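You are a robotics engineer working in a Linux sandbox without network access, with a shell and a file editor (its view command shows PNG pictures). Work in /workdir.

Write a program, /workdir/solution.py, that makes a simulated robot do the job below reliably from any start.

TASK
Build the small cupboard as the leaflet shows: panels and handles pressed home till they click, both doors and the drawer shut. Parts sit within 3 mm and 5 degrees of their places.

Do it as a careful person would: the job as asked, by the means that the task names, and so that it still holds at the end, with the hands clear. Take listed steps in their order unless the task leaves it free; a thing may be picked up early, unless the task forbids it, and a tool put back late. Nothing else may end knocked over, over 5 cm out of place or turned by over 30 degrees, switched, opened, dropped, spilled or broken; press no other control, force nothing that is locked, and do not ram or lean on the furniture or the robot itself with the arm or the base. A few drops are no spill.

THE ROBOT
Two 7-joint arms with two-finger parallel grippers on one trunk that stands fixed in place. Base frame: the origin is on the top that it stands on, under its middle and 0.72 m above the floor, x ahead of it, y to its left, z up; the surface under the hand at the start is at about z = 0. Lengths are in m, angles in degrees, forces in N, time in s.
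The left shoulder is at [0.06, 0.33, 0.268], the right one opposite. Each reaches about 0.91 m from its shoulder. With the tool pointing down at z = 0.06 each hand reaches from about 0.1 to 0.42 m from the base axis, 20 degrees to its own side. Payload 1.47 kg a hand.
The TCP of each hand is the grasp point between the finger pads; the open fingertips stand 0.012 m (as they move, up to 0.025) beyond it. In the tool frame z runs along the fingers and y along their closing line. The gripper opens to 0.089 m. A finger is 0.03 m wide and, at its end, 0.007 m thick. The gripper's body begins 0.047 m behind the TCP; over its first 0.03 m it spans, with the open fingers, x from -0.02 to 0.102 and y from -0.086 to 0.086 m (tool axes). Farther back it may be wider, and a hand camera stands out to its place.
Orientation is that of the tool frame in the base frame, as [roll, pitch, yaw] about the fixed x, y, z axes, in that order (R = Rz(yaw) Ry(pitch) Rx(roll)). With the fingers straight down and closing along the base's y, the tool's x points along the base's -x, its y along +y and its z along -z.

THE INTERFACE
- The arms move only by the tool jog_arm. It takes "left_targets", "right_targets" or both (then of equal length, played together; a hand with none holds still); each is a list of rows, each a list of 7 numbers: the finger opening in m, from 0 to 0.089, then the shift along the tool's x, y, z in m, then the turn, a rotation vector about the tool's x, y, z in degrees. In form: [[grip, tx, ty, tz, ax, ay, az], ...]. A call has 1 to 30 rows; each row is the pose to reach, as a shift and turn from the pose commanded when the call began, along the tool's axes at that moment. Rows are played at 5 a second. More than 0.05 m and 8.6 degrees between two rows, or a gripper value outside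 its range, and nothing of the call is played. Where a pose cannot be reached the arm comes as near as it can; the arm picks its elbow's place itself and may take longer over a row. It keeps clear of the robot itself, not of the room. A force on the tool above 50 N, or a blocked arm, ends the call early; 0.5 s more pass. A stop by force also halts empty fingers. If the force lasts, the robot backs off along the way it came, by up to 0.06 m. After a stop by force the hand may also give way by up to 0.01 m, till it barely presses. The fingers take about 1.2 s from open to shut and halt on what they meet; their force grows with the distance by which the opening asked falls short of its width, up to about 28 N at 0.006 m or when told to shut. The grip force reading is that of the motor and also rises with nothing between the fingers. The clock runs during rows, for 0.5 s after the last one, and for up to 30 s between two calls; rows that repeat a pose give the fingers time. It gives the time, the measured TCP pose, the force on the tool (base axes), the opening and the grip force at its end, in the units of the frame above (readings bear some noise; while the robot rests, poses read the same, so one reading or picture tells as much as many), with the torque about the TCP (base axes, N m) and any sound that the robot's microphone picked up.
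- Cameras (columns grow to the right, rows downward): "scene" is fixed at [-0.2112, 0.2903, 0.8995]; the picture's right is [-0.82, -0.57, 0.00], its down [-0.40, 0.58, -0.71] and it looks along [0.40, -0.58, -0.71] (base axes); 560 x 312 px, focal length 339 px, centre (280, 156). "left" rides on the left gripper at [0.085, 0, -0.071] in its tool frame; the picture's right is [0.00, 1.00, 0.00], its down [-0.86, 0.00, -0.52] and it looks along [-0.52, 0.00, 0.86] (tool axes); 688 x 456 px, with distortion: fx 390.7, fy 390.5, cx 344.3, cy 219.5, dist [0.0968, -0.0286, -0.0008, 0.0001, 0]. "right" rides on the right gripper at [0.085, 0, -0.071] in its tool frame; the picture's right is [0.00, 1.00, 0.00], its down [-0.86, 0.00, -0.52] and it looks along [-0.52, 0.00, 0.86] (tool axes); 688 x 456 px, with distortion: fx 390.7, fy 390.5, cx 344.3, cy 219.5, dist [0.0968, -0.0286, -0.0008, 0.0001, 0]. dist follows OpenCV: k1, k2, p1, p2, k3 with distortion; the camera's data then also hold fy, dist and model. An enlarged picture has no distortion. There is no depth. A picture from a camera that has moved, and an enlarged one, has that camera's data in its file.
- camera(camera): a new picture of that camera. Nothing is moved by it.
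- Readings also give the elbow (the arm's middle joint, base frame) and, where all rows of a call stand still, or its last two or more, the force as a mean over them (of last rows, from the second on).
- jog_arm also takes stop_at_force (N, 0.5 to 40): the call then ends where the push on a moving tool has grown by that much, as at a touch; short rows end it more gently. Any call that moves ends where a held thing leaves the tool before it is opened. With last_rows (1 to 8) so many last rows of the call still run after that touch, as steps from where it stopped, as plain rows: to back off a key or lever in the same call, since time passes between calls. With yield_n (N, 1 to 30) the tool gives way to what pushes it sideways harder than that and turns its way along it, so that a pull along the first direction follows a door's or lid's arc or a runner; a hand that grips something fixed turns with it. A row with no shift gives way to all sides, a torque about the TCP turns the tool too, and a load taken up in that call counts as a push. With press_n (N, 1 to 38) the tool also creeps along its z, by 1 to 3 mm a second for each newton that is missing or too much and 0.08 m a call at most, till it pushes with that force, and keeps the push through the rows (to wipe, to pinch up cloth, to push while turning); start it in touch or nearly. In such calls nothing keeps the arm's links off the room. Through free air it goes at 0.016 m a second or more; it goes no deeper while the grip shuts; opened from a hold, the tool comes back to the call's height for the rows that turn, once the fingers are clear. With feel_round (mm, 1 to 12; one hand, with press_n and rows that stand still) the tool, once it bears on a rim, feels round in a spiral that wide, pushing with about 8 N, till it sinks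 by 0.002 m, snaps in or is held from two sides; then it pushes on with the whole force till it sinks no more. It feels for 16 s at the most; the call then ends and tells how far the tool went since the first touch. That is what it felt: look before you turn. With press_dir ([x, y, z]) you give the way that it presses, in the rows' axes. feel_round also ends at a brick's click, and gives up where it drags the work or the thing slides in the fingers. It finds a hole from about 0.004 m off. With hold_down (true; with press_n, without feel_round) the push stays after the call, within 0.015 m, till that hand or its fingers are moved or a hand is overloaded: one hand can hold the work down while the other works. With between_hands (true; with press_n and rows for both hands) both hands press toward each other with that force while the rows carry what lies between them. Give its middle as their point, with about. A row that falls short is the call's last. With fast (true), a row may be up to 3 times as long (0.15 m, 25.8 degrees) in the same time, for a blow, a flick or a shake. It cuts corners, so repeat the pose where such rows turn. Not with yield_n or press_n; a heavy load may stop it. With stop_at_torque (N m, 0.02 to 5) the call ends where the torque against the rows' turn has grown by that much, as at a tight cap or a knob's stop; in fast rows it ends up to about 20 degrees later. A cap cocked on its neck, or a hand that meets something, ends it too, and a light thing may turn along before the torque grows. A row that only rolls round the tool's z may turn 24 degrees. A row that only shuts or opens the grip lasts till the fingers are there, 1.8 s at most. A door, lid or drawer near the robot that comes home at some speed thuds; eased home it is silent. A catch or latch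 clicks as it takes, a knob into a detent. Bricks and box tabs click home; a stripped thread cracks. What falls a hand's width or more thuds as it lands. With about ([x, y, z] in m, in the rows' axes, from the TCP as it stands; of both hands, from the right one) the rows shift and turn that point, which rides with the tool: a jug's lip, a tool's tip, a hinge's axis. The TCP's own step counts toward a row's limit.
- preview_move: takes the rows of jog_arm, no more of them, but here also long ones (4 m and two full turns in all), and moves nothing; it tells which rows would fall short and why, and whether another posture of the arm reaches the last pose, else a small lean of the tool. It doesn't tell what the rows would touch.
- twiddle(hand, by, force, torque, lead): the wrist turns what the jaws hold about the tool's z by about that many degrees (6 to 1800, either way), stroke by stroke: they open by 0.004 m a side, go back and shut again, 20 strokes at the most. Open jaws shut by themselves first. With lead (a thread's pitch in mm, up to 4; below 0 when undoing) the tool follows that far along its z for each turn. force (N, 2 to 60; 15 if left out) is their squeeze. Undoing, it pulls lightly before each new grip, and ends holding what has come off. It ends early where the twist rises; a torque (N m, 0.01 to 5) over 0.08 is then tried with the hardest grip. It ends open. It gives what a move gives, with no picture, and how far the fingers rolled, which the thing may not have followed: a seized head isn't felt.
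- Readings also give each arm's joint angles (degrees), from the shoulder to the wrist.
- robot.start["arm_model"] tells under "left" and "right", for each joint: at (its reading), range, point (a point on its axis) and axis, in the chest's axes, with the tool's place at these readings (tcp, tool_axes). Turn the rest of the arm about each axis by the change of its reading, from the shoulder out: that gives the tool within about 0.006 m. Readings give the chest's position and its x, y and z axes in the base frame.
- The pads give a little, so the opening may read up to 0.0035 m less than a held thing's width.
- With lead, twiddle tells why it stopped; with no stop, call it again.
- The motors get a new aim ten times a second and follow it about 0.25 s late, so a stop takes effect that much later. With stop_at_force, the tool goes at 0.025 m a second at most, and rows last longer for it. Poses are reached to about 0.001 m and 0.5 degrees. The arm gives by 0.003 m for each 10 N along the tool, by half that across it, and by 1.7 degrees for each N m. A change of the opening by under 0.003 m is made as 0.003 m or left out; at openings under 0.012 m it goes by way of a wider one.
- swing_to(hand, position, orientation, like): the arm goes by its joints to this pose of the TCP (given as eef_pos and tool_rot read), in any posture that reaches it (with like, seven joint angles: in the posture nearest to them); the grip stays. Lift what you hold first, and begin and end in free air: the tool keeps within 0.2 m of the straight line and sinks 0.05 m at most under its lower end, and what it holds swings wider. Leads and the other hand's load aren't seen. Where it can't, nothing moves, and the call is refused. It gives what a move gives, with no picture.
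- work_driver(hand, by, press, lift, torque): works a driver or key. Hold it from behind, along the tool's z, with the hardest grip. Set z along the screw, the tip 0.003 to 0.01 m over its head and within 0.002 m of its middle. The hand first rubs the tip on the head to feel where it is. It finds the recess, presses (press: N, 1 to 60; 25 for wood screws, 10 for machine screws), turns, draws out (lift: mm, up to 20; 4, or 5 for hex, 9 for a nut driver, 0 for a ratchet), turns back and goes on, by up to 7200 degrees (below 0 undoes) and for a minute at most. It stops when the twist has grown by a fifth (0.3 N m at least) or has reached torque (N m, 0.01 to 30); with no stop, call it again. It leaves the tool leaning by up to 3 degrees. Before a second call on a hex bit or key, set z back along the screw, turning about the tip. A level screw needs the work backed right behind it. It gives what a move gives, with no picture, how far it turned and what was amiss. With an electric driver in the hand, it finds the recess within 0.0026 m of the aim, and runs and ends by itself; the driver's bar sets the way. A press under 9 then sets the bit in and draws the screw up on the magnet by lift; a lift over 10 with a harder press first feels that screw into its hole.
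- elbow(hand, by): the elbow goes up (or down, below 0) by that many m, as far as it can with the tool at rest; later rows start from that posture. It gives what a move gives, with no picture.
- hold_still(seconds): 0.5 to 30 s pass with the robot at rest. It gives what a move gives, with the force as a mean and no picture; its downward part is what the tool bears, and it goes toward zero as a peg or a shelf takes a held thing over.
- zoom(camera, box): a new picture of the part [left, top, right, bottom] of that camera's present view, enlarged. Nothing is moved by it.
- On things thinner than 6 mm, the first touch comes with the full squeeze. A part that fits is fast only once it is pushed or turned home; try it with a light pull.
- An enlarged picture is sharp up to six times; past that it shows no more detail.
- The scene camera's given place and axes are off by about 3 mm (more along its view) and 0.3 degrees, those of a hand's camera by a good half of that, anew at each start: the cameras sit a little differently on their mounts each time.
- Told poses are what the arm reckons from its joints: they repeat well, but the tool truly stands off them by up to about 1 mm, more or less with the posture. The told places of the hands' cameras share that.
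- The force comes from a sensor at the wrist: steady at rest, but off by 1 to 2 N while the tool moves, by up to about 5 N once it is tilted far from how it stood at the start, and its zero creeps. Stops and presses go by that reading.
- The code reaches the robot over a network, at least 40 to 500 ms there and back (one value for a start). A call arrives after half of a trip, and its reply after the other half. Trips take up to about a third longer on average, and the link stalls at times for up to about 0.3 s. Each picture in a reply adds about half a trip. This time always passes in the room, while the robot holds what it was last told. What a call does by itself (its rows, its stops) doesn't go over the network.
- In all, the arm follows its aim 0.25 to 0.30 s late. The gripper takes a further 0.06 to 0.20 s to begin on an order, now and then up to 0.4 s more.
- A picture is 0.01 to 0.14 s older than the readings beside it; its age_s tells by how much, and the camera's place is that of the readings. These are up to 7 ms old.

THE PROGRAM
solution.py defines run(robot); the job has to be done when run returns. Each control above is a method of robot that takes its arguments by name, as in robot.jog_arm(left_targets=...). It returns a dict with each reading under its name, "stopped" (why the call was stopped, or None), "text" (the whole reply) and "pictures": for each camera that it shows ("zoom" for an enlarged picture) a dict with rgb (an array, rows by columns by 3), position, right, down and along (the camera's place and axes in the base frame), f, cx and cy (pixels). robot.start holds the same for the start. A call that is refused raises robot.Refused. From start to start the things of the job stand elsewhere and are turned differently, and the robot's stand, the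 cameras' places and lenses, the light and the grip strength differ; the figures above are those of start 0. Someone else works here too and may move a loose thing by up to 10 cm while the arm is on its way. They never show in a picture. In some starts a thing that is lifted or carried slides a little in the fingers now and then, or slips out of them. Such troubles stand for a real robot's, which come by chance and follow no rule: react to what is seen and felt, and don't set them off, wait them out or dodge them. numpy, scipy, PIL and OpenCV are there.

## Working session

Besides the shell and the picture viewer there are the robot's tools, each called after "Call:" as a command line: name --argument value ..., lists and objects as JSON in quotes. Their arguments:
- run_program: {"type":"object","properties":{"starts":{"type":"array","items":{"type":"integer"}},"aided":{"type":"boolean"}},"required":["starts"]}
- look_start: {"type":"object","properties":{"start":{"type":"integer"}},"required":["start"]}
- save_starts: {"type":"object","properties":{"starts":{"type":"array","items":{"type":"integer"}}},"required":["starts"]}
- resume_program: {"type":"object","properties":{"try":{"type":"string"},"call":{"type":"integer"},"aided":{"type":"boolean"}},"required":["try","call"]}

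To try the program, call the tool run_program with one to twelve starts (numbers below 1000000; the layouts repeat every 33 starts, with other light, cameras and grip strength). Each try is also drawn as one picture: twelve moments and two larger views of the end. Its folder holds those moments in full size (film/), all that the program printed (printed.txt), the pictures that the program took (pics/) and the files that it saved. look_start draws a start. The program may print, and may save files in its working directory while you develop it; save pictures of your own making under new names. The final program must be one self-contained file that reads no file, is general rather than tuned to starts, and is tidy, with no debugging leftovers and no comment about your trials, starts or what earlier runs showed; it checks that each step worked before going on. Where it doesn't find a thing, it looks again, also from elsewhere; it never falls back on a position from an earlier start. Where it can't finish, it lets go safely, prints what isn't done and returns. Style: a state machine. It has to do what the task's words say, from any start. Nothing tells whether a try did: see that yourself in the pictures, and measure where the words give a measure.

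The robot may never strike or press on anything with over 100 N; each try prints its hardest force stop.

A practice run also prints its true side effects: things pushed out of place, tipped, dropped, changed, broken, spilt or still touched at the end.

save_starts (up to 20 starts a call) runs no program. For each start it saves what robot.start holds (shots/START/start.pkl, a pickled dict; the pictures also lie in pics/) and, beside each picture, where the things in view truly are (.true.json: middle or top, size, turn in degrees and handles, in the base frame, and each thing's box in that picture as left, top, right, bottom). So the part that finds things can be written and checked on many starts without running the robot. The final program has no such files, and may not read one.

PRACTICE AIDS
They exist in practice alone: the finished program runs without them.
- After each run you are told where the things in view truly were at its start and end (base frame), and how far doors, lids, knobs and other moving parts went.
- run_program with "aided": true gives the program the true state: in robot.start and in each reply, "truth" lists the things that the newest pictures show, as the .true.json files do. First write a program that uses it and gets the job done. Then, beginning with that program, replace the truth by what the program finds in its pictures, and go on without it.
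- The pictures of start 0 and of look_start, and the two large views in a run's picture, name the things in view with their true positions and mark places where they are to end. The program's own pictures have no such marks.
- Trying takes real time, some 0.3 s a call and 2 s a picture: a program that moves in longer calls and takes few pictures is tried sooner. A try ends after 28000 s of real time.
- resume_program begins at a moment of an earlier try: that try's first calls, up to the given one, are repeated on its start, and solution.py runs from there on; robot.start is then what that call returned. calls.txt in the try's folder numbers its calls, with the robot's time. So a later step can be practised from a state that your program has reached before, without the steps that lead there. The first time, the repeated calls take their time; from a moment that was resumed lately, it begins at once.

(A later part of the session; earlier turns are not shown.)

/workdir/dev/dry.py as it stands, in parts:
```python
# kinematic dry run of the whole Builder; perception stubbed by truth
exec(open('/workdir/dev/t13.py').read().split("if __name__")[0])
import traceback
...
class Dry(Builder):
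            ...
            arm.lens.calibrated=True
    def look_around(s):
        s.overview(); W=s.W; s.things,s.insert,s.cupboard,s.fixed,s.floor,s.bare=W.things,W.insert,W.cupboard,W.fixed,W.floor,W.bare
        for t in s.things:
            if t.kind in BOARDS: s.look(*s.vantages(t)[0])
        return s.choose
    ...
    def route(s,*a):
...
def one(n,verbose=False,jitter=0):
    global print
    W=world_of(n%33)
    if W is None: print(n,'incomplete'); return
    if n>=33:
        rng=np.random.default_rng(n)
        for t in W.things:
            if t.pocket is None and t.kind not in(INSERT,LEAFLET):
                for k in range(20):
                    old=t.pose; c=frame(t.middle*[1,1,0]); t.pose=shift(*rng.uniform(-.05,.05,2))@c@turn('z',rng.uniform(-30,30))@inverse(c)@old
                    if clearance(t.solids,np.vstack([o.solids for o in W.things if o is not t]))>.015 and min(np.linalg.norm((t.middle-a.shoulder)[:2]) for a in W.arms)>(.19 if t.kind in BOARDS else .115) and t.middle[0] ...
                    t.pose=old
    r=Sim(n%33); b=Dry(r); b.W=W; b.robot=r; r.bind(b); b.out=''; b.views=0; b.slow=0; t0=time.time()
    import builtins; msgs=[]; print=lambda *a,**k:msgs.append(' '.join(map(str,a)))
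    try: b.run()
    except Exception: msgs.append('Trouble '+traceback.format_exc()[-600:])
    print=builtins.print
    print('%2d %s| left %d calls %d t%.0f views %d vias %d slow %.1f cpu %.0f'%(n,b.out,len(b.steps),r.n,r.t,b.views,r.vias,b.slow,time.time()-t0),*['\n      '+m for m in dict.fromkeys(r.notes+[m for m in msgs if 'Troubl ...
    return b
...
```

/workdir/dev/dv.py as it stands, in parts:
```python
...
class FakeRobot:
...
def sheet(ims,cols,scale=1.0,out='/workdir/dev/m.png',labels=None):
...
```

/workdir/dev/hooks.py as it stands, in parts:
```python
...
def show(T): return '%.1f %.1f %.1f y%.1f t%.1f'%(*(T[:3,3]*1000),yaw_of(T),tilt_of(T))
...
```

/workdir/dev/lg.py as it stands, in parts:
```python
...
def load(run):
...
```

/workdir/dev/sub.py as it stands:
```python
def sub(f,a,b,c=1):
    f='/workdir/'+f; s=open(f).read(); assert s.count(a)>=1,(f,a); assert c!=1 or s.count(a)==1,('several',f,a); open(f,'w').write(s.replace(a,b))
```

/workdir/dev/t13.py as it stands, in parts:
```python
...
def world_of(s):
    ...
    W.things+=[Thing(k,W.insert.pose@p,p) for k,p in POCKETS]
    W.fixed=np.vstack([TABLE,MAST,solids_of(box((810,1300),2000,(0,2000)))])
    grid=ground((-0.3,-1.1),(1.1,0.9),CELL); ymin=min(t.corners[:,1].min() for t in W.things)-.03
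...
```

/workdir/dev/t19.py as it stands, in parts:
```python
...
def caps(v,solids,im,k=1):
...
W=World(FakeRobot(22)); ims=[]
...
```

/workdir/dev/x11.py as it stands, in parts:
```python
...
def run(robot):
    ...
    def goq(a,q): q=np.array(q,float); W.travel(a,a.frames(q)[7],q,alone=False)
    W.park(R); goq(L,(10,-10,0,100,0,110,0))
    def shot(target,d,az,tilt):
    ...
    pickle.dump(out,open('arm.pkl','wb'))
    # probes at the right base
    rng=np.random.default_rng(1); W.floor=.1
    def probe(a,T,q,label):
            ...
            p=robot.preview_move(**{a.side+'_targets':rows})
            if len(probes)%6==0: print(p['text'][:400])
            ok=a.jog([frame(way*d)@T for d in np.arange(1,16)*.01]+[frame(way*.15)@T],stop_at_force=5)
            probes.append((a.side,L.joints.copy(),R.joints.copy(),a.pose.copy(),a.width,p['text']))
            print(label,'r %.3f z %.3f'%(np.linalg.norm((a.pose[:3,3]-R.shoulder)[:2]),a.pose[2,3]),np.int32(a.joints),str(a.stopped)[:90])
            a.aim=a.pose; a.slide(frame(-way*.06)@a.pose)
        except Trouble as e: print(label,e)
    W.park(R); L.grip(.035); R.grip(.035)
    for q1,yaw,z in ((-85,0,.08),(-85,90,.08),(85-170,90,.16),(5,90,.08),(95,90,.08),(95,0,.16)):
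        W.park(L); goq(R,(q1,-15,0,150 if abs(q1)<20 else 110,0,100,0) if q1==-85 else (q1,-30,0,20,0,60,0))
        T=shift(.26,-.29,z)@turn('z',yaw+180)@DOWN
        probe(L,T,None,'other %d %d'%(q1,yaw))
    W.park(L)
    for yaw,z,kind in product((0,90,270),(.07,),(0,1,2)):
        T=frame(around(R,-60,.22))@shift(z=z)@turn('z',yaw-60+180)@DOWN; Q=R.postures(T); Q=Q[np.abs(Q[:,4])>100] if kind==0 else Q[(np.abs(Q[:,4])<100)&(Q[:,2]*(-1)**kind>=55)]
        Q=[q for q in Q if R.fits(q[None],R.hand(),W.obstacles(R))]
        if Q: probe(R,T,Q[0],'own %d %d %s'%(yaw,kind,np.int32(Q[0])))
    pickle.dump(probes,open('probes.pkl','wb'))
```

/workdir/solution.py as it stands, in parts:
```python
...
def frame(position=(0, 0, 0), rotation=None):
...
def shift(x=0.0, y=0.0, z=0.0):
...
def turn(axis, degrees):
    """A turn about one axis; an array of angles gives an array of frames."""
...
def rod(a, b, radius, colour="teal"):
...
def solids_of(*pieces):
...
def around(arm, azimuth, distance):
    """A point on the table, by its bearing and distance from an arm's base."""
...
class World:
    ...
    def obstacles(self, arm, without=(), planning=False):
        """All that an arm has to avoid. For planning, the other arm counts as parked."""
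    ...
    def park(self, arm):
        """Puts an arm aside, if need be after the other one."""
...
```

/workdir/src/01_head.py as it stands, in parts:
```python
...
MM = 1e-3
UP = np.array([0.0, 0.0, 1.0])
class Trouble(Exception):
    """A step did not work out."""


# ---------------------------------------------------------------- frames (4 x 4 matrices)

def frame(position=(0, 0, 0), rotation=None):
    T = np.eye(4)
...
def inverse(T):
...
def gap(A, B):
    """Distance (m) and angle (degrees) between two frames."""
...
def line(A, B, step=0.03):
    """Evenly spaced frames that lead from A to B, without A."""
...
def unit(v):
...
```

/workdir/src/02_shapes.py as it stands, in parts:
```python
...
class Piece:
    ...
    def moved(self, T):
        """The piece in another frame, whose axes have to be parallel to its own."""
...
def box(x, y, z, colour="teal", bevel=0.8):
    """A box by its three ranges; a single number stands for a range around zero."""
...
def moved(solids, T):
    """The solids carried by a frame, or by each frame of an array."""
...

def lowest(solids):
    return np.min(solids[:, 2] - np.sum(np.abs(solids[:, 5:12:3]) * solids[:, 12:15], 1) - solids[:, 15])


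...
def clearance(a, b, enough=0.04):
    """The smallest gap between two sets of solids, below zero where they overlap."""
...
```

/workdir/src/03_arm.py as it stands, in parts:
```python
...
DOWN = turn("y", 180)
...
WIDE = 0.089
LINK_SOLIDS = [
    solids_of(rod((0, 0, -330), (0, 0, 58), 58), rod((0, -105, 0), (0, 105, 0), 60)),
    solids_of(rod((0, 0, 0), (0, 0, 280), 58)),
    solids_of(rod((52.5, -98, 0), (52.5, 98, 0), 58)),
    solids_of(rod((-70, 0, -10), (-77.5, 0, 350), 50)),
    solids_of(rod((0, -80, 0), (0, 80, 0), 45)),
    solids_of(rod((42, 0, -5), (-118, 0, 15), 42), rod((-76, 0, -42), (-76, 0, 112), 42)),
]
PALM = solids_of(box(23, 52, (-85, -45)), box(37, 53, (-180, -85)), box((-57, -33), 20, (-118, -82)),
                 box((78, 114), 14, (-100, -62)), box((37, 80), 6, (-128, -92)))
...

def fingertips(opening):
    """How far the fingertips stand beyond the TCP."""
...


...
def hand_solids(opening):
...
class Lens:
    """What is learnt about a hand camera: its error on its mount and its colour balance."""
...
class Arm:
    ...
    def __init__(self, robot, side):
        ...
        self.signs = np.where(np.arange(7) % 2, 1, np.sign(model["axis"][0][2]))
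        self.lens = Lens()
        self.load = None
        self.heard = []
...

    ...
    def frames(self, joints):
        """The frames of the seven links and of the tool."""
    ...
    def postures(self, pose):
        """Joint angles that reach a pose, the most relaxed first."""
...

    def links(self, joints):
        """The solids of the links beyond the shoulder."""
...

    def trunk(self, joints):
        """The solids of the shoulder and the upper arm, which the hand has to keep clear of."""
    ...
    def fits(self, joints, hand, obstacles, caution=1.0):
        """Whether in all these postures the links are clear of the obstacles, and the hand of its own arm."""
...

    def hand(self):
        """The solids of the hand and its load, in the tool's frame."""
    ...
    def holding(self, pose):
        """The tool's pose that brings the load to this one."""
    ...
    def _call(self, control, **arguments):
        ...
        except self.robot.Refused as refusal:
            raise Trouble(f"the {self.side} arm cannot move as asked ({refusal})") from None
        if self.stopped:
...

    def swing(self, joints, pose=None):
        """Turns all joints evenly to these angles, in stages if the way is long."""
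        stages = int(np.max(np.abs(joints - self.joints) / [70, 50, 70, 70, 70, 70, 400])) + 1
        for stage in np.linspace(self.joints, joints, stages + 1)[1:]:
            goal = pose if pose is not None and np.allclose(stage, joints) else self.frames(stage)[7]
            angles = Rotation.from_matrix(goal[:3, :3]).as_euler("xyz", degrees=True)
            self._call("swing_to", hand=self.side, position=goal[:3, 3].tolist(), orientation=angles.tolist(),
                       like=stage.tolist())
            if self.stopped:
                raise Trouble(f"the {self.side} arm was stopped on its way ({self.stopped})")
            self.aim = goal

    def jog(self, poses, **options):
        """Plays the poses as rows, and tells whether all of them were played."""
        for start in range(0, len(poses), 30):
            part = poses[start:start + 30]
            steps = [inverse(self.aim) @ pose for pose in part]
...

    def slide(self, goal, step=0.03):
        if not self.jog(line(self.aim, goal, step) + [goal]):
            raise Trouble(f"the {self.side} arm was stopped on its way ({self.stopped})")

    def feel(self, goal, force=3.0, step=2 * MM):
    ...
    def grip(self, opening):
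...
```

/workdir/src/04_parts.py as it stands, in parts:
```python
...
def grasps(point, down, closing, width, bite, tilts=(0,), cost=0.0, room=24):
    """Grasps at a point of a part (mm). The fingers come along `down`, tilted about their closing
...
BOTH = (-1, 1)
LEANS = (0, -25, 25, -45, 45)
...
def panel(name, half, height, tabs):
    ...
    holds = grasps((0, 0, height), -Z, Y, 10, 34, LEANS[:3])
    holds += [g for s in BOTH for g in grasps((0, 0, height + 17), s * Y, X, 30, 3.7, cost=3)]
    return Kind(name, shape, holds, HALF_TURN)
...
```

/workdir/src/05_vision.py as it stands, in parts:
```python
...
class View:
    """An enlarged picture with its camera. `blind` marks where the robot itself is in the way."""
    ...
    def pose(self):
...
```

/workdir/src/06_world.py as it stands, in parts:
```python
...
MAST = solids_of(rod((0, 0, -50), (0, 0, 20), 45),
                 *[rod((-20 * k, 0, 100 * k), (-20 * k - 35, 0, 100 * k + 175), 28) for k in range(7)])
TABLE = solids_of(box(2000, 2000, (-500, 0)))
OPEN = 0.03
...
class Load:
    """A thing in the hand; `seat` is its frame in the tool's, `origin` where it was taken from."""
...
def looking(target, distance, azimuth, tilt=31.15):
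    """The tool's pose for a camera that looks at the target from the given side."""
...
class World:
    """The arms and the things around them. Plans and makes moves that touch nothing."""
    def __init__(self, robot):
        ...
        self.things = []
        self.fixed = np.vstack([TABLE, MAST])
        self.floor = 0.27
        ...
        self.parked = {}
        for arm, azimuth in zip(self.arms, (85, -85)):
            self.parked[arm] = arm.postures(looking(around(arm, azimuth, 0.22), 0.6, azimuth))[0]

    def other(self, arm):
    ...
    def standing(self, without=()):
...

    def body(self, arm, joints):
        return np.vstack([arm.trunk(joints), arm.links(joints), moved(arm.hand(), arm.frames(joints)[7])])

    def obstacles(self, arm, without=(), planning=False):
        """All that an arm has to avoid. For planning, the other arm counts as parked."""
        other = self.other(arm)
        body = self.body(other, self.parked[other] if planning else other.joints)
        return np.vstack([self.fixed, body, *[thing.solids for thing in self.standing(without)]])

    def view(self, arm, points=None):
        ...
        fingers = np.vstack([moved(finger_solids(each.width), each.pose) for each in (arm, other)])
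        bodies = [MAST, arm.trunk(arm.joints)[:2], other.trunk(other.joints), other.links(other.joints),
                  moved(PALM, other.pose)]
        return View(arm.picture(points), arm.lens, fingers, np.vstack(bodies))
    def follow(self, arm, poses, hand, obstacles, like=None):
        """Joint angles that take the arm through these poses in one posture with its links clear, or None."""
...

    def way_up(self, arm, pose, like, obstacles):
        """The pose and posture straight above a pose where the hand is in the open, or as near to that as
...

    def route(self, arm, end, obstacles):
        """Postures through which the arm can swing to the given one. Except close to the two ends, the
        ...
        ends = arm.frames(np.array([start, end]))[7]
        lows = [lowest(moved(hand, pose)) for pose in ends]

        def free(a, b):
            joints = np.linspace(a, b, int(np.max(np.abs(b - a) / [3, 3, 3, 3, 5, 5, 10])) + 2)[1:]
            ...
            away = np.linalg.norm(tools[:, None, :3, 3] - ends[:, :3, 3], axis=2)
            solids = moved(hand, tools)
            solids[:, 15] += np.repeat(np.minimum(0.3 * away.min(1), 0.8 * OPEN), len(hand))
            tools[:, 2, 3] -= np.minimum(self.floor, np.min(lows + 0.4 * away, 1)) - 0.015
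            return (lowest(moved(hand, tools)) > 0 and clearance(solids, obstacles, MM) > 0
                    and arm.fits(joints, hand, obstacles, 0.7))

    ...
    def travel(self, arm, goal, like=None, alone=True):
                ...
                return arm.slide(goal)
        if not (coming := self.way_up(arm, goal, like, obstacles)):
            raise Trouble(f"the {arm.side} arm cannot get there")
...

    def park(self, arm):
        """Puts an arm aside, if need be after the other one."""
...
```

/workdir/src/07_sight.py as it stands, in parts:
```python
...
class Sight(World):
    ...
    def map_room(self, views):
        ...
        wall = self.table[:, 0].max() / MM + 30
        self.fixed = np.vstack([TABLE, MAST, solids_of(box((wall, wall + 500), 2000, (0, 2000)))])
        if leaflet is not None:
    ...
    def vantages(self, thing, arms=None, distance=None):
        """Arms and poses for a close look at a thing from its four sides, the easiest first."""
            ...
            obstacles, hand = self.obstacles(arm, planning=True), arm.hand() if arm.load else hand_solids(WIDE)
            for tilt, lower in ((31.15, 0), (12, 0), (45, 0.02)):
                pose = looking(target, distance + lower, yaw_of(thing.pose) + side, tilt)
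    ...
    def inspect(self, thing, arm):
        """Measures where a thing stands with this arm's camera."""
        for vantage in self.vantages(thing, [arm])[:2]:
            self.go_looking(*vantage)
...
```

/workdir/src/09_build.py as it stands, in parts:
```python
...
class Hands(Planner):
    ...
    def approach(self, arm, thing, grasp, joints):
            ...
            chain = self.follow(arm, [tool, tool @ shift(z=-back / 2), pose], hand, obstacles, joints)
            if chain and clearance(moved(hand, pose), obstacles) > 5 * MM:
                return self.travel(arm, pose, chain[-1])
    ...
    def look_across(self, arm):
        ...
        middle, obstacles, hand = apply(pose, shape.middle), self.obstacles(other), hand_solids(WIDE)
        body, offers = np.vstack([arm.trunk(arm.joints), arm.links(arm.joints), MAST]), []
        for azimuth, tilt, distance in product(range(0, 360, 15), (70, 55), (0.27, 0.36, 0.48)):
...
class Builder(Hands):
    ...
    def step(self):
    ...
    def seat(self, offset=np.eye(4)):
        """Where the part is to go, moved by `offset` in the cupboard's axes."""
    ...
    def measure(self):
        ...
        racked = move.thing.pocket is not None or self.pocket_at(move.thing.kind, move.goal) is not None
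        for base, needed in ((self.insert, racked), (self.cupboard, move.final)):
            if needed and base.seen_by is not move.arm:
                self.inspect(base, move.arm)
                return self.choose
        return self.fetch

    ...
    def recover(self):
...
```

View /workdir/dev/m.png

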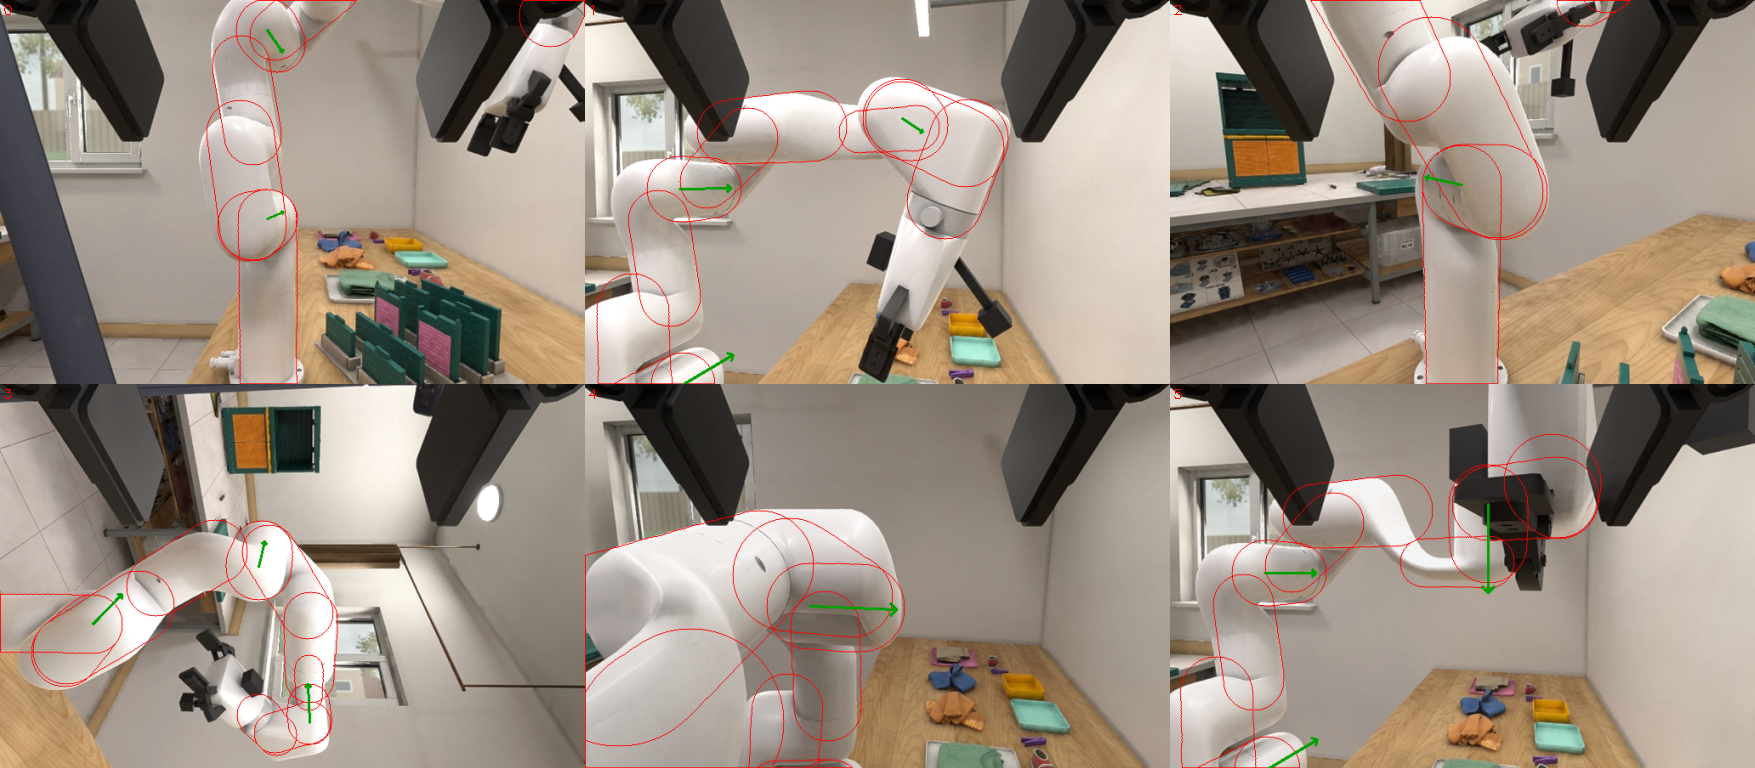

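```bash
cd /workdir && python - <<'E'
import re
s=open('src/03_arm.py').read()
i=s.index('LINK_SOLIDS = ['); j=s.index('PALM =')
s=s[:i]+'''LINK_SOLIDS = [
    solids_of(rod((0, 0, -330), (0, 0, 50), 50), rod((0, -128, 0), (0, 50, 0), 50)),
    solids_of(rod((0, -80, -52), (0, -62, 190), 52), rod((0, 0, 90), (0, 0, 300), 47)),
    solids_of(rod((52.5, -85, 0), (52.5, 112, 0), 50)),
    solids_of(rod((10, 65, -40), (-95, 25, 140), 45), rod((-77.5, 0, 50), (-77.5, 0, 250), 45)),
    solids_of(rod((0, -45, 0), (0, 90, 0), 45), rod((0, 20, -170), (0, 75, -20), 30)),
    solids_of(rod((42, 0, -5), (-118, 0, 15), 42), rod((-76, 0, -42), (-76, 0, 112), 42)),
]
'''+s[j:]
open('src/03_arm.py','w').write(s)
s=open('dev/x11.py').read()
i=s.index('    W.park(R); goq(L,(10'); j=s.index('    # probes at')
s=s[:i]+s[j:]
s=s[:s.index('    W.park(R); L.grip')]+'''    W.park(R); L.grip(.035); R.grip(.035)
    for q,cases in (((-85,-15,0,110,0,100,0),((0,.08),(180,.08))),((-85,15,0,110,0,100,0),((0,.08),(90,.08))),((-40,-25,0,40,0,60,0),((0,.08),(90,.08))),((-130,15,0,110,0,100,0),((0,.08),(90,.08))),((-165,15,0,60,0,60,0),((0,.08),(90,.08))),((0,-30,0,25,0,30,0),((0,.08),(90,.08)))):
        try: W.park(L); goq(R,q)
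        except Trouble as e: print(q,e); continue
        for yaw,z in cases: probe(L,shift(.27,-.29,z)@turn('z',yaw+180)@DOWN,None,'other %s %d'%(q[:2],yaw))
    W.park(L)
    for yaw,z,kind in product((0,90,180,270),(.03,.08),(0,1,2)):
        if z<.05 and kind: continue
        T=frame(around(R,-40,.2))@shift(z=z)@turn('z',yaw-40+180)@DOWN; Q=R.postures(T); Q=Q[np.abs(Q[:,4])>100] if kind==0 else Q[(np.abs(Q[:,4])<100)&(Q[:,2]*(-1)**kind>=55)]
        Q=[q for q in Q if R.fits(q[None],R.hand(),W.obstacles(R))]
        if Q and z>.05: probe(R,T,Q[0],'own %d %d %s'%(yaw,kind,np.int32(Q[0])))
'''
s=s.replace("            if len(probes)%6==0: print(p['text'][:400])\n","").replace("str(a.stopped)[:90])","str(a.stopped)[:90],p['text'].split('(row')[-1][:50]); pickle.dump(probes,open('probes.pkl','wb'))")
open('dev/x11.py','w').write(s)
E
cat src/0[1-6]*.py dev/x11.py > solution.py
```

```text
(no output)
```

Call:
run_program --starts '[31]' --aided true

```text
start 31: the program ran to its end; ended at 160 s after 80 calls; force stops 0; side effects: none; picture: runs/023_start31/film.png
truly, at the start (base frame, m): small cupboard plinth middle [0.327, 0.155, 0.014], turned -3.0 degrees; left small pink door middle [0.324, 0.462, 0.065], turned -92.0 degrees; right small pink door middle [0.319, 0.338, 0.065], turned -92.0 degrees; small drawer middle [0.455, -0.261, 0.027], turned -161.0 degrees; tall back panel middle [0.431, 0.395, 0.066], turned -92.0 degrees; tall side panel middle [0.379, 0.459, 0.066], turned 178.0 degrees; tall side panel middle [0.374, 0.335, 0.066], turned 178.0 degrees; door handle middle [0.094, 0.078, 0.009], turned 162.0 degrees; small cupboard shelf middle [0.263, -0.025, 0.015], turned -90.0 degrees; low back panel middle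 [0.266, 0.402, 0.044], turned -92.0 degrees; low side panel middle [0.214, 0.466, 0.044], turned 178.0 degrees; low side panel middle [0.209, 0.342, 0.044], turned 178.0 degrees; small cupboard top middle [0.45, -0.044, 0.016], turned -85.0 degrees; carrying handle middle [0.112, -0.187, 0.008], turned -84.0 degrees; packing insert middle [0.321, 0.4, 0.014], turned -92.0 degrees; small cupboard leaflet middle [0.661, 0.08, 0.133], turned -91.0 degrees
truly, at the end (base frame, m): small cupboard plinth middle [0.327, 0.155, 0.014], turned -3.0 degrees; left small pink door middle [0.324, 0.462, 0.065], turned -92.0 degrees; right small pink door middle [0.319, 0.338, 0.065], turned -92.0 degrees; small drawer middle [0.455, -0.261, 0.027], turned -161.0 degrees; tall back panel middle [0.431, 0.395, 0.066], turned -92.0 degrees; tall side panel middle [0.379, 0.459, 0.066], turned 178.0 degrees; tall side panel middle [0.374, 0.335, 0.066], turned 178.0 degrees; door handle middle [0.094, 0.078, 0.009], turned 162.0 degrees; small cupboard shelf middle [0.263, -0.025, 0.015], turned -90.0 degrees; low back panel middle [0.266, 0.402, 0.044], turned -92.0 degrees; low side panel middle [0.214, 0.466, 0.044], turned 178.0 degrees; low side panel middle [0.209, 0.342, 0.044], turned 178.0 degrees; small cupboard top middle [0.45, -0.044, 0.016], turned -85.0 degrees; carrying handle middle [0.112, -0.187, 0.008], turned -84.0 degrees
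other (-85, -15) 0 the left arm cannot move as asked (it found no way there; nothing moved)
other (-85, -15) 180 r 0.185 z 0.080 [  70   44    4   77   -3   58 -104] None  7: the arm would meet the other arm; short by 0.0
other (-85, 15) 0 the left arm cannot move as asked (it found no way there; nothing moved)
other (-85, 15) 90 the left arm cannot move as asked (it found no way there; nothing moved)
(-40, -25, 0, 40, 0, 60, 0) the right arm cannot get there
other (-130, 15) 0 r 0.129 z 0.079 [77 44  1 78 -1 57 79] None  18: the arm would meet the other arm; short by 0.
other (-130, 15) 90 r 0.139 z 0.080 [ 78  43  -1  78   0  57 167] None  16: the arm would meet the robot's body; short by
other (-165, 15) 0 r 0.130 z 0.080 [77 43  1 78 -1 58 79] None  18: the arm would meet the robot's body; short by
other (-165, 15) 90 r 0.139 z 0.080 [ 78  43   0  78   0  58 167] None  16: the arm would meet the robot's body; short by
(0, -30, 0, 25, 0, 30, 0) the right arm cannot get there
own 0 0 [  10  -10  -45  152  167  -35 -163] the right arm cannot move as asked (it found no way there; nothing moved)
own 90 0 [ -90  -10   45  152 -167  -35   73] the right arm cannot move as asked (it found no way there; nothing moved)
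own 180 0 [ 10 -10 -45 152 167 -35  16] r 0.181 z 0.080 [ 13 -16 -43 157 161 -36  25] None  5: the arm would meet the robot's body; short by 
own 270 0 [ 10 -10 -45 152 167 -35 -73] r 0.142 z 0.080 [ 13 -26 -38 165 153 -39 -51] None  13: the arm would meet the robot's body; short by
```

```bash
cd /workdir && cat > /tmp/a.py <<'E'
exec(open('/workdir/dev/t19.py').read().split('W=World')[0])
ims=[]
for s in (21,24):
    r=FakeRobot(s); W=World(r); p=r.start['pictures']['scene']
    v=View(p,Lens(balance=np.ones(3)),np.zeros((0,16)),np.zeros((0,16)))
    im=cv2.resize(v.rgb[:,:,::-1],None,fx=1.5,fy=1.5,interpolation=cv2.INTER_CUBIC)
    for a in W.arms: F=a.frames(a.joints); caps(v,np.vstack([moved(S,F[k]) for k,S in enumerate(LINK_SOLIDS)]),im,1.5)
    ims.append(im)
sheet(ims,2,1)
for side,ql,qr,T,w,txt in pickle.load(open('/workdir/runs/023_start31/probes.pkl','rb')):
    a=W.left if side=='left' else W.right; F=a.frames(ql if side=='left' else qr); G=W.right.frames(qr)
    mine=[moved(S,F[k]) for k,S in enumerate(LINK_SOLIDS)]+[moved(hand_solids(w),T)]
    c=[(round(1000*clearance(m,moved(S,G[j]),.2)),i,j) for i,m in enumerate(mine) for j,S in enumerate(LINK_SOLIDS) if side=='left' or i>j+2]
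    print(side,np.int32(qr),sorted(c)[:4],txt.split('(row')[-1][:40])
E
python /tmp/a.py
```

```text
left [-85 -15   0 110   0 100   0] [(21, 6, 0), (94, 5, 0), (104, 4, 1), (106, 5, 1)]  7: the arm would meet the other arm; sh
left [-126   15   -3  109    0  100    0] [(19, 6, 0), (36, 5, 0), (65, 4, 0), (84, 5, 1)]  18: the arm would meet the other arm; s
left [-126   15   -3  109    0  100    0] [(20, 6, 0), (47, 5, 0), (72, 4, 0), (93, 6, 1)]  16: the arm would meet the robot's body
left [-161   15   -5   59    2   60   -1] [(21, 6, 0), (38, 5, 0), (55, 4, 1), (57, 4, 0)]  18: the arm would meet the robot's body
left [-161   15   -5   59    2   60   -1] [(20, 6, 0), (46, 5, 0), (56, 6, 1), (60, 4, 1)]  16: the arm would meet the robot's body
right [ 13 -16 -43 157 161 -36  25] [(17, 6, 0), (31, 6, 1), (34, 5, 1), (35, 5, 0)]  5: the arm would meet the robot's body;
right [ 13 -26 -38 165 153 -39 -51] [(-22, 6, 1), (-21, 6, 0), (-1, 5, 1), (0, 5, 0)]  13: the arm would meet the robot's body
```

View /workdir/dev/m.png

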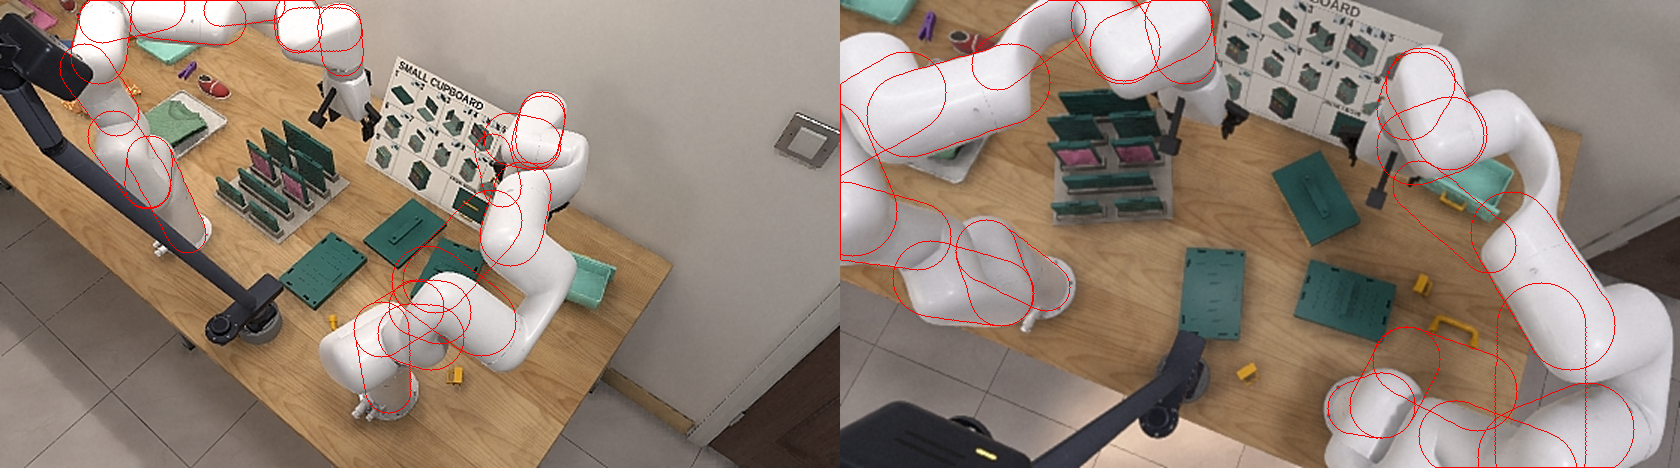

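```bash
cd /workdir && python - <<'E'
import sys; sys.path.insert(0,'dev')
from sub import sub
s=open('src/03_arm.py').read()
i=s.index('LINK_SOLIDS = ['); j=s.index('PALM =')
s=s[:i]+'SELF_GAP = 0.021\n'+s[j:]
s=s.replace('''def fingertips(opening):''','''def link_solids(s):
    """The solids of the first six links, each in its own frame; the two arms mirror each other."""
    return [solids_of(rod((0, 0, -330), (0, 0, 50), 50), rod((0, -128 * s, 0), (0, 50 * s, 0), 50)),
            solids_of(rod((0, -80 * s, -52), (0, -62 * s, 190), 52), rod((0, 0, 90), (0, 0, 300), 47)),
            solids_of(rod((52.5, -85 * s, 0), (52.5, 112 * s, 0), 50)),
            solids_of(rod((10, 65 * s, -40), (-95, 25 * s, 140), 45), rod((-77.5, 0, 50), (-77.5, 0, 250), 45)),
            solids_of(rod((0, -45 * s, 0), (0, 90 * s, 0), 45), rod((0, 20 * s, -170), (0, 75 * s, -20), 30)),
            solids_of(rod((42, 0, -5), (-118, 0, 15), 42), rod((-76, 0, -42), (-76, 0, 112), 42))]


def fingertips(opening):''')
s=s.replace('''        self.lens = Lens()
        self.load''','''        self.solids = link_solids(np.sign(self.shoulder[1]))
        self.lens = Lens()
        self.load''')
i=s.index('    def links(self'); j=s.index('    def hand(self')
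s=s[:i]+'''    def links(self, joints, first=0):
        """The solids of the links from the given one on."""
        frames = self.frames(joints)
        return np.vstack([moved(self.solids[k], frames[k]) for k in range(first, 6)])

    def fits(self, joints, hand, obstacles, caution=1.0):
        """Whether in all these postures the links are clear of the obstacles, and the arm of itself."""
        frames = self.frames(joints)
        for k in (0, 1, 3):
            back = np.linalg.inv(frames[k])
            ends = [moved(hand, back @ frames[7])] + [moved(self.solids[j], back @ frames[j]) for j in range(k + 4, 6)]
            if clearance(np.vstack(ends), self.solids[k], 0.05) < SELF_GAP * caution:
                return False
        return clearance(self.links(joints, 1), obstacles, 0.03) > 0.01 * caution

'''+s[j:]
i=s.index('    def swing(self'); j=s.index('    def jog(self')
s=s[:i]+'''    def swing(self, joints, pose=None):
        """Turns all joints evenly to these angles: in stages, and by rows where a swing is refused."""
        stages = int(np.max(np.abs(joints - self.joints) / [70, 50, 70, 70, 70, 70, 400])) + 1
        for stage in np.linspace(self.joints, joints, stages + 1)[1:]:
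            goal = pose if pose is not None and np.allclose(stage, joints) else self.frames(stage)[7]
            angles = Rotation.from_matrix(goal[:3, :3]).as_euler("xyz", degrees=True)
            try:
                self._call("swing_to", hand=self.side, position=goal[:3, 3].tolist(), orientation=angles.tolist(),
                           like=stage.tolist())
            except Refusal:
                self.trace([*self.frames(np.linspace(self.joints, stage, 8)[1:-1])[7], goal])
            if self.stopped:
                raise Trouble(f"the {self.side} arm was stopped on its way ({self.stopped})")
            self.aim = goal

'''+s[j:]
s=s.replace('''    def slide(self, goal, step=0.03):
        if not self.jog(line(self.aim, goal, step) + [goal]):
            raise Trouble(f"the {self.side} arm was stopped on its way ({self.stopped})")
''','''    def trace(self, poses, step=0.03):
        """Moves in straight lines from pose to pose."""
        if not self.jog([T for a, b in zip([self.aim, *poses], poses) for T in line(a, b, step)] + [poses[-1]]):
            raise Trouble(f"the {self.side} arm was stopped on its way ({self.stopped})")
        if gap(self.pose, self.aim)[0] > 0.015:
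            self.aim = self.pose
            raise Trouble(f"the {self.side} arm falls short of its goal")

    def slide(self, goal, step=0.03):
        self.trace([goal], step)
''')
s=s.replace('raise Trouble(f"the {self.side} arm cannot move as asked','raise Refusal(f"the {self.side} arm cannot move as asked')
open('src/03_arm.py','w').write(s)
sub('src/01_head.py','''    """A step did not work out."""
''','''    """A step did not work out."""


class Refusal(Trouble):
    """The robot does not make a move."""
''')
sub('src/02_shapes.py','def lowest(solids):','''def grown(solids, margin):
    return solids + np.reshape(margin, (-1, 1)) * np.eye(16)[15]


def lowest(solids):''')
s=open('src/06_world.py').read()
i=s.index('    def way_up(self'); j=s.index('    def route(self')
s=s[:i]+'''    def way_out(self, arm, pose, joints, obstacles):
        """Poses that lead from a pose up, and away from a shoulder, till the hand is in the open; and the
        posture there."""
        hand, poses = arm.hand(), [pose]
        away = min([(pose[:3, 3] - each.shoulder) * [1, 1, 0] for each in self.arms], key=np.linalg.norm)
        for _ in range(14):
            solids = moved(hand, poses[-1])
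            low, room = lowest(solids) < self.floor, clearance(solids, obstacles)
            if not low and room > OPEN and arm.fits(joints, hand, obstacles, 2):
                break
            ways = (UP, unit(away)) if low or np.linalg.norm(away) > 0.25 else (unit(away), UP)
            for following in (frame(0.025 * way) @ poses[-1] for way in ways):
                if (clearance(moved(hand, following), obstacles) > min(room - MM, 3 * MM)
                        and (chain := self.follow(arm, [following], hand, obstacles, joints))):
                    poses, joints = poses + [following], chain[0]
                    break
            else:
                break
        return poses, joints

'''+s[j:]
i=s.index('        if not (coming := self.way_up'); j=s.index('    def park(self')
s=s[:i]+'''        if not (chain := self.follow(arm, [goal], hand, obstacles, like)):
            raise Trouble(f"the {arm.side} arm cannot get there")
        coming, end = self.way_out(arm, goal, chain[0], obstacles)
        if leaving := self.way_out(arm, arm.aim, arm.joints, obstacles)[0][1:]:
            arm.trace(leaving)
        for joints in self.route(arm, end, obstacles)[1:]:
            arm.swing(joints, coming[-1] if joints is end else None)
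        return arm.trace(coming[-2::-1]) if len(coming) > 1 else None

'''+s[j:]
open('src/06_world.py','w').write(s)
sub('src/06_world.py','''        for arm, azimuth in zip(self.arms, (85, -85)):
            self.parked[arm] = arm.postures(looking(around(arm, azimuth, 0.22), 0.6, azimuth))[0]''','''        for arm, azimuth in zip(self.arms, (150, -150)):
            self.parked[arm] = arm.postures(frame(around(arm, azimuth, 0.38) + 0.3 * UP) @ turn("z", azimuth + 180) @ DOWN)[0]''')
sub('src/06_world.py','''    def body(self, arm, joints):
        return np.vstack([arm.trunk(joints), arm.links(joints), moved(arm.hand(), arm.frames(joints)[7])])

''','')
sub('src/06_world.py','''        body = self.body(other, self.parked[other] if planning else other.joints)
        return np.vstack([self.fixed, body, *[thing.solids for thing in self.standing(without)]])''','''        joints = self.parked[other] if planning else other.joints
        robot = np.vstack([MAST, other.links(joints), moved(other.hand(), other.frames(joints)[7])])
        return np.vstack([self.fixed, grown(robot, SELF_GAP), *[thing.solids for thing in self.standing(without)]])''')
sub('src/06_world.py','self.fixed = np.vstack([TABLE, MAST])','self.fixed = TABLE')
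sub('src/07_sight.py','np.vstack([TABLE, MAST, solids_of(box((wall','np.vstack([TABLE, solids_of(box((wall')
sub('src/06_world.py','''[MAST, arm.trunk(arm.joints)[:2], other.trunk(other.joints), other.links(other.joints),
                  moved(PALM, other.pose)]''','''[MAST, arm.links(arm.joints)[:3], other.links(other.joints), moved(PALM, other.pose)]''')
sub('src/06_world.py','''            solids = moved(hand, tools)
            solids[:, 15] += np.repeat(np.minimum(0.3 * away.min(1), 0.8 * OPEN), len(hand))
''','''            solids = grown(moved(hand, tools), np.repeat(np.minimum(0.3 * away.min(1), 0.8 * OPEN), len(hand)))
''')
sub('src/06_world.py','arm.fits(joints, hand, obstacles, 0.7))','arm.fits(joints, hand, obstacles, caution))')
sub('src/06_world.py','''        lows = [lowest(moved(hand, pose)) for pose in ends]
''','''        lows = [lowest(moved(hand, pose)) for pose in ends]
        caution = next((c for c in (1.6, 1.2, 0.8) if arm.fits(np.array([start, end]), hand, obstacles, c + 0.2)), 0.3)
''')
sub('src/09_build.py','np.vstack([arm.trunk(arm.joints), arm.links(arm.joints), MAST])','np.vstack([arm.links(arm.joints), MAST])')
sub('src/09_build.py','if chain and clearance(moved(hand, pose), obstacles) > 5 * MM:','if chain and clearance(moved(hand, pose), obstacles) > (5 * MM if side else 0):')
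sub('dev/t13.py','[TABLE,MAST,solids','[TABLE,solids')
sub('src/07_sight.py','''        for vantage in self.vantages(thing, [arm])[:2]:''','''        for vantage in (self.vantages(thing, [arm]) or self.vantages(thing, [arm], 0.45))[:2]:''')
E
grep -n "trunk\|LINK_SOLIDS" src/*.py; export OMP_NUM_THREADS=1 OPENBLAS_NUM_THREADS=1; (python dev/dry.py $(seq 1 2 31) > /tmp/a.txt & python dev/dry.py $(seq 0 2 32) > /tmp/b.txt; wait); cat /tmp/a.txt /tmp/b.txt | sed 's/calls.*views [0-9]*//' | cut -c1-150
```

```text
 1 R L L R R R R R R R R R R>R R | left 0  vias 6 slow 0.1 cpu 14
 3 R R Rcup>R R R R R R R R R R R>R R | left 0  vias 4 slow 0.1 cpu 50 
      Trouble: the right arm cannot get out of the way.
 5 L L L L L R10>R R R R R L R R>R R | left 0  vias 5 slow 0.1 cpu 22
 7 L L L L L R R L L R L L R>L R | left 0  vias 8 slow 0.1 cpu 14
 9 L R R R R R R R10 R R R R R>R R | left 0  vias 5 slow 0.1 cpu 12
11 R R R R R R10 R R R R R R R>R R | left 0  vias 9 slow 0.1 cpu 14
13 L L L L L L10 R10>L L L R L L R10>L R10 | left 0  vias 7 slow 2.0 cpu 28
15 R R R R R R10 R R R R R R R>R R | left 0  vias 8 slow 0.3 cpu 11
17 L L R R R R R L L L R R R>R R | left 0  vias 7 slow 0.2 cpu 12
19 L L R R Lcup>R R R R R R R R R>R Rcup>R10 R10 R10 | left 1  vias 8 slow 0.2 cpu 14 
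      Trouble: the right arm cannot get there.
21 R R L L L R ? R R R L L L10>L R | left 0  vias 7 slow 0.4 cpu 14
23 L R R R R R R R R R R R R>R Rcup>R | left 0  vias 9 slow 0.1 cpu 12
25 L L L L L R R R L L L L L>L R | left 0  vias 5 slow 0.2 cpu 16
27 L R R R R R R R R R R R R>R R | left 0  vias 4 slow 0.1 cpu 15
29 L R R R R R R R R R R10 R R>R R | left 0  vias 5 slow 0.3 cpu 14 
      CAL2 in measure tall back
31 L L L L L L ? L L L L L L>L L | left 0  vias 4 slow 0.1 cpu 12
 0 R R L R R R R R R R R R R>R R | left 0  vias 8 slow 0.2 cpu 14
 2 L L L L L R R10 L L | left 5  vias 1 slow 0.0 cpu 6 
      Trouble Traceback (most recent call last):
  File "/workdir/dev/dry.py", line 73, in one
    try: b.run()
         ~~~~~^^
  File "<string>", line 187, in run
  File "<string>", line 228, in measure
  File "<string>", line 211, in inspect
  File "<string>", line 226, in find
  File "<string>", line 61, in candidates
  File "<string>", line 61, in <genexpr>
AttributeError: 'NoneType' object has no attribute 'lens'

 4 L L L L L R R R L L L L L>L R | left 0  vias 3 slow 0.1 cpu 13
 6 R R R R R R R R R R R R R>R R | left 0  vias 8 slow 0.1 cpu 11
 8 L L L L L L R R R R L R R>R R | left 0  vias 5 slow 0.1 cpu 13 
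      LINKS in fetch>take>settle>slide>trace door handle 
      LINKS in fetch>take>feel door handle 
      LINKS in fetch>take>grip door handle 
      LINKS in fetch>take>slide>trace door handle
10 L R10 R R R R R R10 R R10 R R R>R R | left 0  vias 3 slow 0.0 cpu 11
12 L L L L L R18 ? ? R R R R R>R R | left 0  vias 6 slow 0.1 cpu 11
14 L L L L L R R L R R L L R10>L R | left 0  vias 4 slow 0.1 cpu 13
16 L Lcup>R R R10 R R R R R R R R R>R R | left 0  vias 6 slow 0.1 cpu 59 
      Trouble: the right arm cannot get out of the way.
18 L L R R Rcup>R10 R R R R R R R R>R R R R | left 1  vias 4 slow 0.1 cpu 13 
      Trouble: the right arm cannot get there.
20 L L R R R R R R R R R R R>R R | left 0  vias 6 slow 0.0 cpu 12
22 L L L L L R ? R L R L L L>L Lcup>R | left 0  vias 11 slow 0.1 cpu 13
24 L L L L L L10>L R L L L L L R>L R | left 0  vias 6 slow 0.1 cpu 21
26 L L L L L L R L R R L30>R R R10>R R | left 0  vias 8 slow 0.2 cpu 16 
      LINKS in lay_over>put_down>travel>trace low side
28 R R R R R R R10 L R R R10 R R>R R | left 0  vias 4 slow 0.1 cpu 17
30 L L L L R ? ? R L L30 L L L>L Lcup>L10 | left 0  vias 6 slow 0.1 cpu 14
32 L L L L L L R L L L L L L>L R | left 0  vias 4 slow 0.1 cpu 14<string>:54: UserWarning: Gimbal lock detected. Setting third angle to zero since it is not possible to uniquely determine all angles.
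<string>:163: UserWarning: Gimbal lock detected. Setting third angle to zero since it is not possible to uniquely determine all angles.
<string>:120: UserWarning: Gimbal lock detected. Setting third angle to zero since it is not possible to uniquely determine all angles.
<string>:245: UserWarning: Gimbal lock detected. Setting third angle to zero since it is not possible to uniquely determine all angles.
```

```bash
cd /workdir && python - <<'E'
import sys; sys.path.insert(0,'dev')
from sub import sub
sub('src/04_parts.py','''    holds += [g for s in BOTH for g in grasps((0, 0, height + 17)''','''    holds += [g for s in BOTH for g in grasps((28 * s, 0, height), -Z, Y, 10, 30, LEANS, cost=0.8, room=16)]
    holds += [g for s in BOTH for g in grasps((0, 0, height + 17)''')
sub('src/09_build.py','''        for base, needed in ((self.insert, racked), (self.cupboard, move.final)):
            if needed and base.seen_by is not move.arm:
                self.inspect(base, move.arm)
                return self.choose''','''        for base, needed in ((self.insert, racked), (self.cupboard, move.final)):
            arm = move.arm if self.vantages(base, [move.arm]) else self.other(move.arm)
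            if needed and base.seen_by is not arm:
                self.inspect(base, arm)
                return self.choose''')
sub('src/07_sight.py','''(self.vantages(thing, [arm]) or self.vantages(thing, [arm], 0.45))[:2]''','''self.vantages(thing, [arm])[:2]''')
sub('src/07_sight.py','((31.15, 0), (12, 0), (45, 0.02))','((31.15, 0), (12, 0), (45, 0.02), (45, 0.12))')
sub('dev/dry.py',"    def look_around(s):","""    def recover(s): s.robot.notes.append('  at '+' > '.join(f.name for f in traceback.extract_tb(s.tb))); return super().recover()
    def look_around(s):""")
sub('dev/dry.py',"msgs.append(' '.join(map(str,a)))","(msgs.append(' '.join(map(str,a))),setattr(b,'tb',sys.exc_info()[2]))")
E
cat > /tmp/a.py <<'E'
exec(open('/workdir/dev/dry.py').read().rsplit("if __name__",1)[0])
_p=World.route
def route(s,arm,end,ob):
    try: return _p(s,arm,end,ob)
    except Trouble:
        import builtins; builtins.print('NOROUTE',arm.side,np.int32(arm.joints),np.int32(end),[[arm.fits(q,arm.hand(),ob,c) for c in (.3,1,1.4)] for q in (arm.joints,end)],show(arm.pose),clearance(moved(arm.hand(),arm.pose),ob),lowest(moved(arm.hand(),arm.pose)),arm.load); raise
World.route=route
for n in (3,18,19,26,30,2): one(n)
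E
python -W ignore /tmp/a.py | cut -c1-250
```

```text
NOROUTE right [ 26 -49   0 122   0 107 -66] [-149  -19    0  124    0   74    0] [[True, True, True], [np.True_, np.True_, np.True_]] 230.55 -243.75 427.29 yaw 93.00 tilt 180.00 0.04 0.4152905662066991 None
NOROUTE right [ 26 -49   0 122   0 107 -66] [-149  -19    0  124    0   74    0] [[True, True, True], [np.True_, np.True_, np.True_]] 230.55 -243.75 427.29 yaw 93.00 tilt 180.00 0.04 0.4152905662066991 None
NOROUTE right [ 26 -49   0 122   0 107 -66] [-149  -19    0  124    0   74    0] [[True, True, True], [np.True_, np.True_, np.True_]] 230.55 -243.75 427.29 yaw 93.00 tilt 180.00 0.04 0.4152905662066991 None
NOROUTE right [ 26 -49   0 122   0 107 -66] [-149  -19    0  124    0   74    0] [[True, True, True], [np.True_, np.True_, np.True_]] 230.55 -243.75 427.29 yaw 93.00 tilt 180.00 0.04 0.4152905662066991 None
NOROUTE right [ 26 -49   0 122   0 107 -66] [-149  -19    0  124    0   74    0] [[True, True, True], [np.True_, np.True_, np.True_]] 230.55 -243.75 427.29 yaw 93.00 tilt 180.00 0.04 0.4152905662066991 None
NOROUTE right [ 26 -49   0 122   0 107 -66] [-149  -19    0  124    0   74    0] [[True, True, True], [np.True_, np.True_, np.True_]] 230.55 -243.75 427.29 yaw 93.00 tilt 180.00 0.04 0.4152905662066991 None
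 3 R R R18 R R R R R R R R18 R R>R R | left 0 calls 337 t779 views 46 vias 4 slow 0.1 cpu 66 
        at run > finish > park 
      Trouble: the right arm cannot get out of the way.
18 L L R R Rcup>R10 R R R R R R R R>R R R R | left 1 calls 360 t815 views 51 vias 4 slow 0.1 cpu 21 
        at run > bring > travel 
      Trouble: the right arm cannot get there.
19 L L R R Lcup>R R R R R R R R R>R Rcup>R10 R10 R10 | left 1 calls 393 t881 views 53 vias 8 slow 0.2 cpu 18 
        at run > bring > travel 
      Trouble: the right arm cannot get there.
26 L L L L L L R L R R L8 L R10>L R | left 0 calls 370 t842 views 54 vias 5 slow 0.3 cpu 19
30 L L L L R ? ? R L L18 L L L>L Lcup>L10 | left 0 calls 319 t733 views 49 vias 6 slow 0.1 cpu 17
 2 L L L L L R R10 L L R L L L>L R>L | left 0 calls 371 t848 views 52 vias 5 slow 0.1 cpu 23
```

```bash
cd /workdir && cat > /tmp/a.py <<'E'
exec(open('/workdir/dev/dry.py').read().rsplit("if __name__",1)[0])
import builtins
_p=World.route
def route(s,arm,end,ob):
    try: return _p(s,arm,end,ob)
    except Trouble:
        h=arm.hand()
        for q in np.linspace(arm.joints,end,12):
            T=arm.frames(q)[7]; builtins.print(np.int32(q),T[:3,3],[int(1000*x) for x in(clearance(moved(h,T),ob),clearance(arm.links(q,1),ob))],[bool(arm.fits(q,h,ob,c)) for c in (1,1.2,1.6,1.8)])
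        raise SystemExit
World.route=route
try: one(3)
except SystemExit: pass
print=builtins.print
World.route=_p
b=one(18); m=b.move; a=m.arm; a.load=Load(m.thing,m.grasp,inverse(m.grasp.tool),m.thing.pose); T=a.holding(b.seat(b.step.way[0])); print(m.putting,show(T),[np.int32(q) for q in a.postures(T)],b.follow(a,[T],a.hand(),b.obstacles(a)),b.follow(a,[T],hand_solids(.02),b.obstacles(a)))
E
python -W ignore /tmp/a.py | cut -c1-650
```

```text
[ 26 -49   0 122   0 107 -66] [ 0.23 -0.24  0.43] [40, 40] [True, True, True, True]
[ 10 -46   0 122   0 104 -60] [ 0.27 -0.29  0.42] [40, 40] [True, True, True, True]
[ -5 -44   0 122   0 101 -54] [ 0.29 -0.35  0.41] [40, 40] [True, True, True, True]
[-21 -41   0 122   0  98 -48] [ 0.29 -0.42  0.4 ] [40, 35] [True, True, True, True]
[-37 -38   0 123   0  95 -42] [ 0.27 -0.49  0.39] [40, 20] [True, True, True, True]
[-53 -35   0 123   0  92 -36] [ 0.23 -0.56  0.38] [40, 9] [False, False, False, False]
[-69 -32   0 123   0  89 -30] [ 0.17 -0.61  0.37] [40, 4] [False, False, False, False]
[-85 -30   0 123   0  86 -24] [ 0.08 -0.65  0.36] [40, 2] [False, False, False, False]
[-101  -27    0  123    0   83  -18] [-0.01 -0.66  0.34] [40, 2] [False, False, False, False]
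[-117  -24    0  124    0   80  -12] [-0.1  -0.64  0.33] [40, 3] [False, False, False, False]
[-133  -21    0  124    0   77   -6] [-0.19 -0.59  0.32] [40, 9] [False, False, False, False]
[-149  -19    0  124    0   74    0] [-0.27 -0.52  0.3 ] [40, 21] [True, True, True, True]
18 L L R R Rcup>R10 R R R R R R R R>R R R R | left 1 calls 360 t815 views 51 vias 4 slow 0.1 cpu 20 
        at run > bring > travel 
      Trouble: the right arm cannot get there.
[ 54.96 -80.36 -15.   168.96 -14.79  91.03  -5.85] 107.30 -203.83 226.33 yaw 58.00 tilt 180.00 [array([ 69, -79,   0, 165,   0,  93,  11], dtype=int32), array([ 42, -82,  15, 164,  14,  97, -11], dtype=int32), array([ 96, -82, -15, 164, -14,  97,  34], dtype=int32), array([ 134,  -51,  -30,  152,  156,  -76, -117], dtype=int32), array([   4,  -51,   30,  152, -156,  -76,  140], dtype=int32)] None [array([ 69.51, -79.25,   0.  , 165.64,   0.  ,  93.6 ,  11.52])]
```

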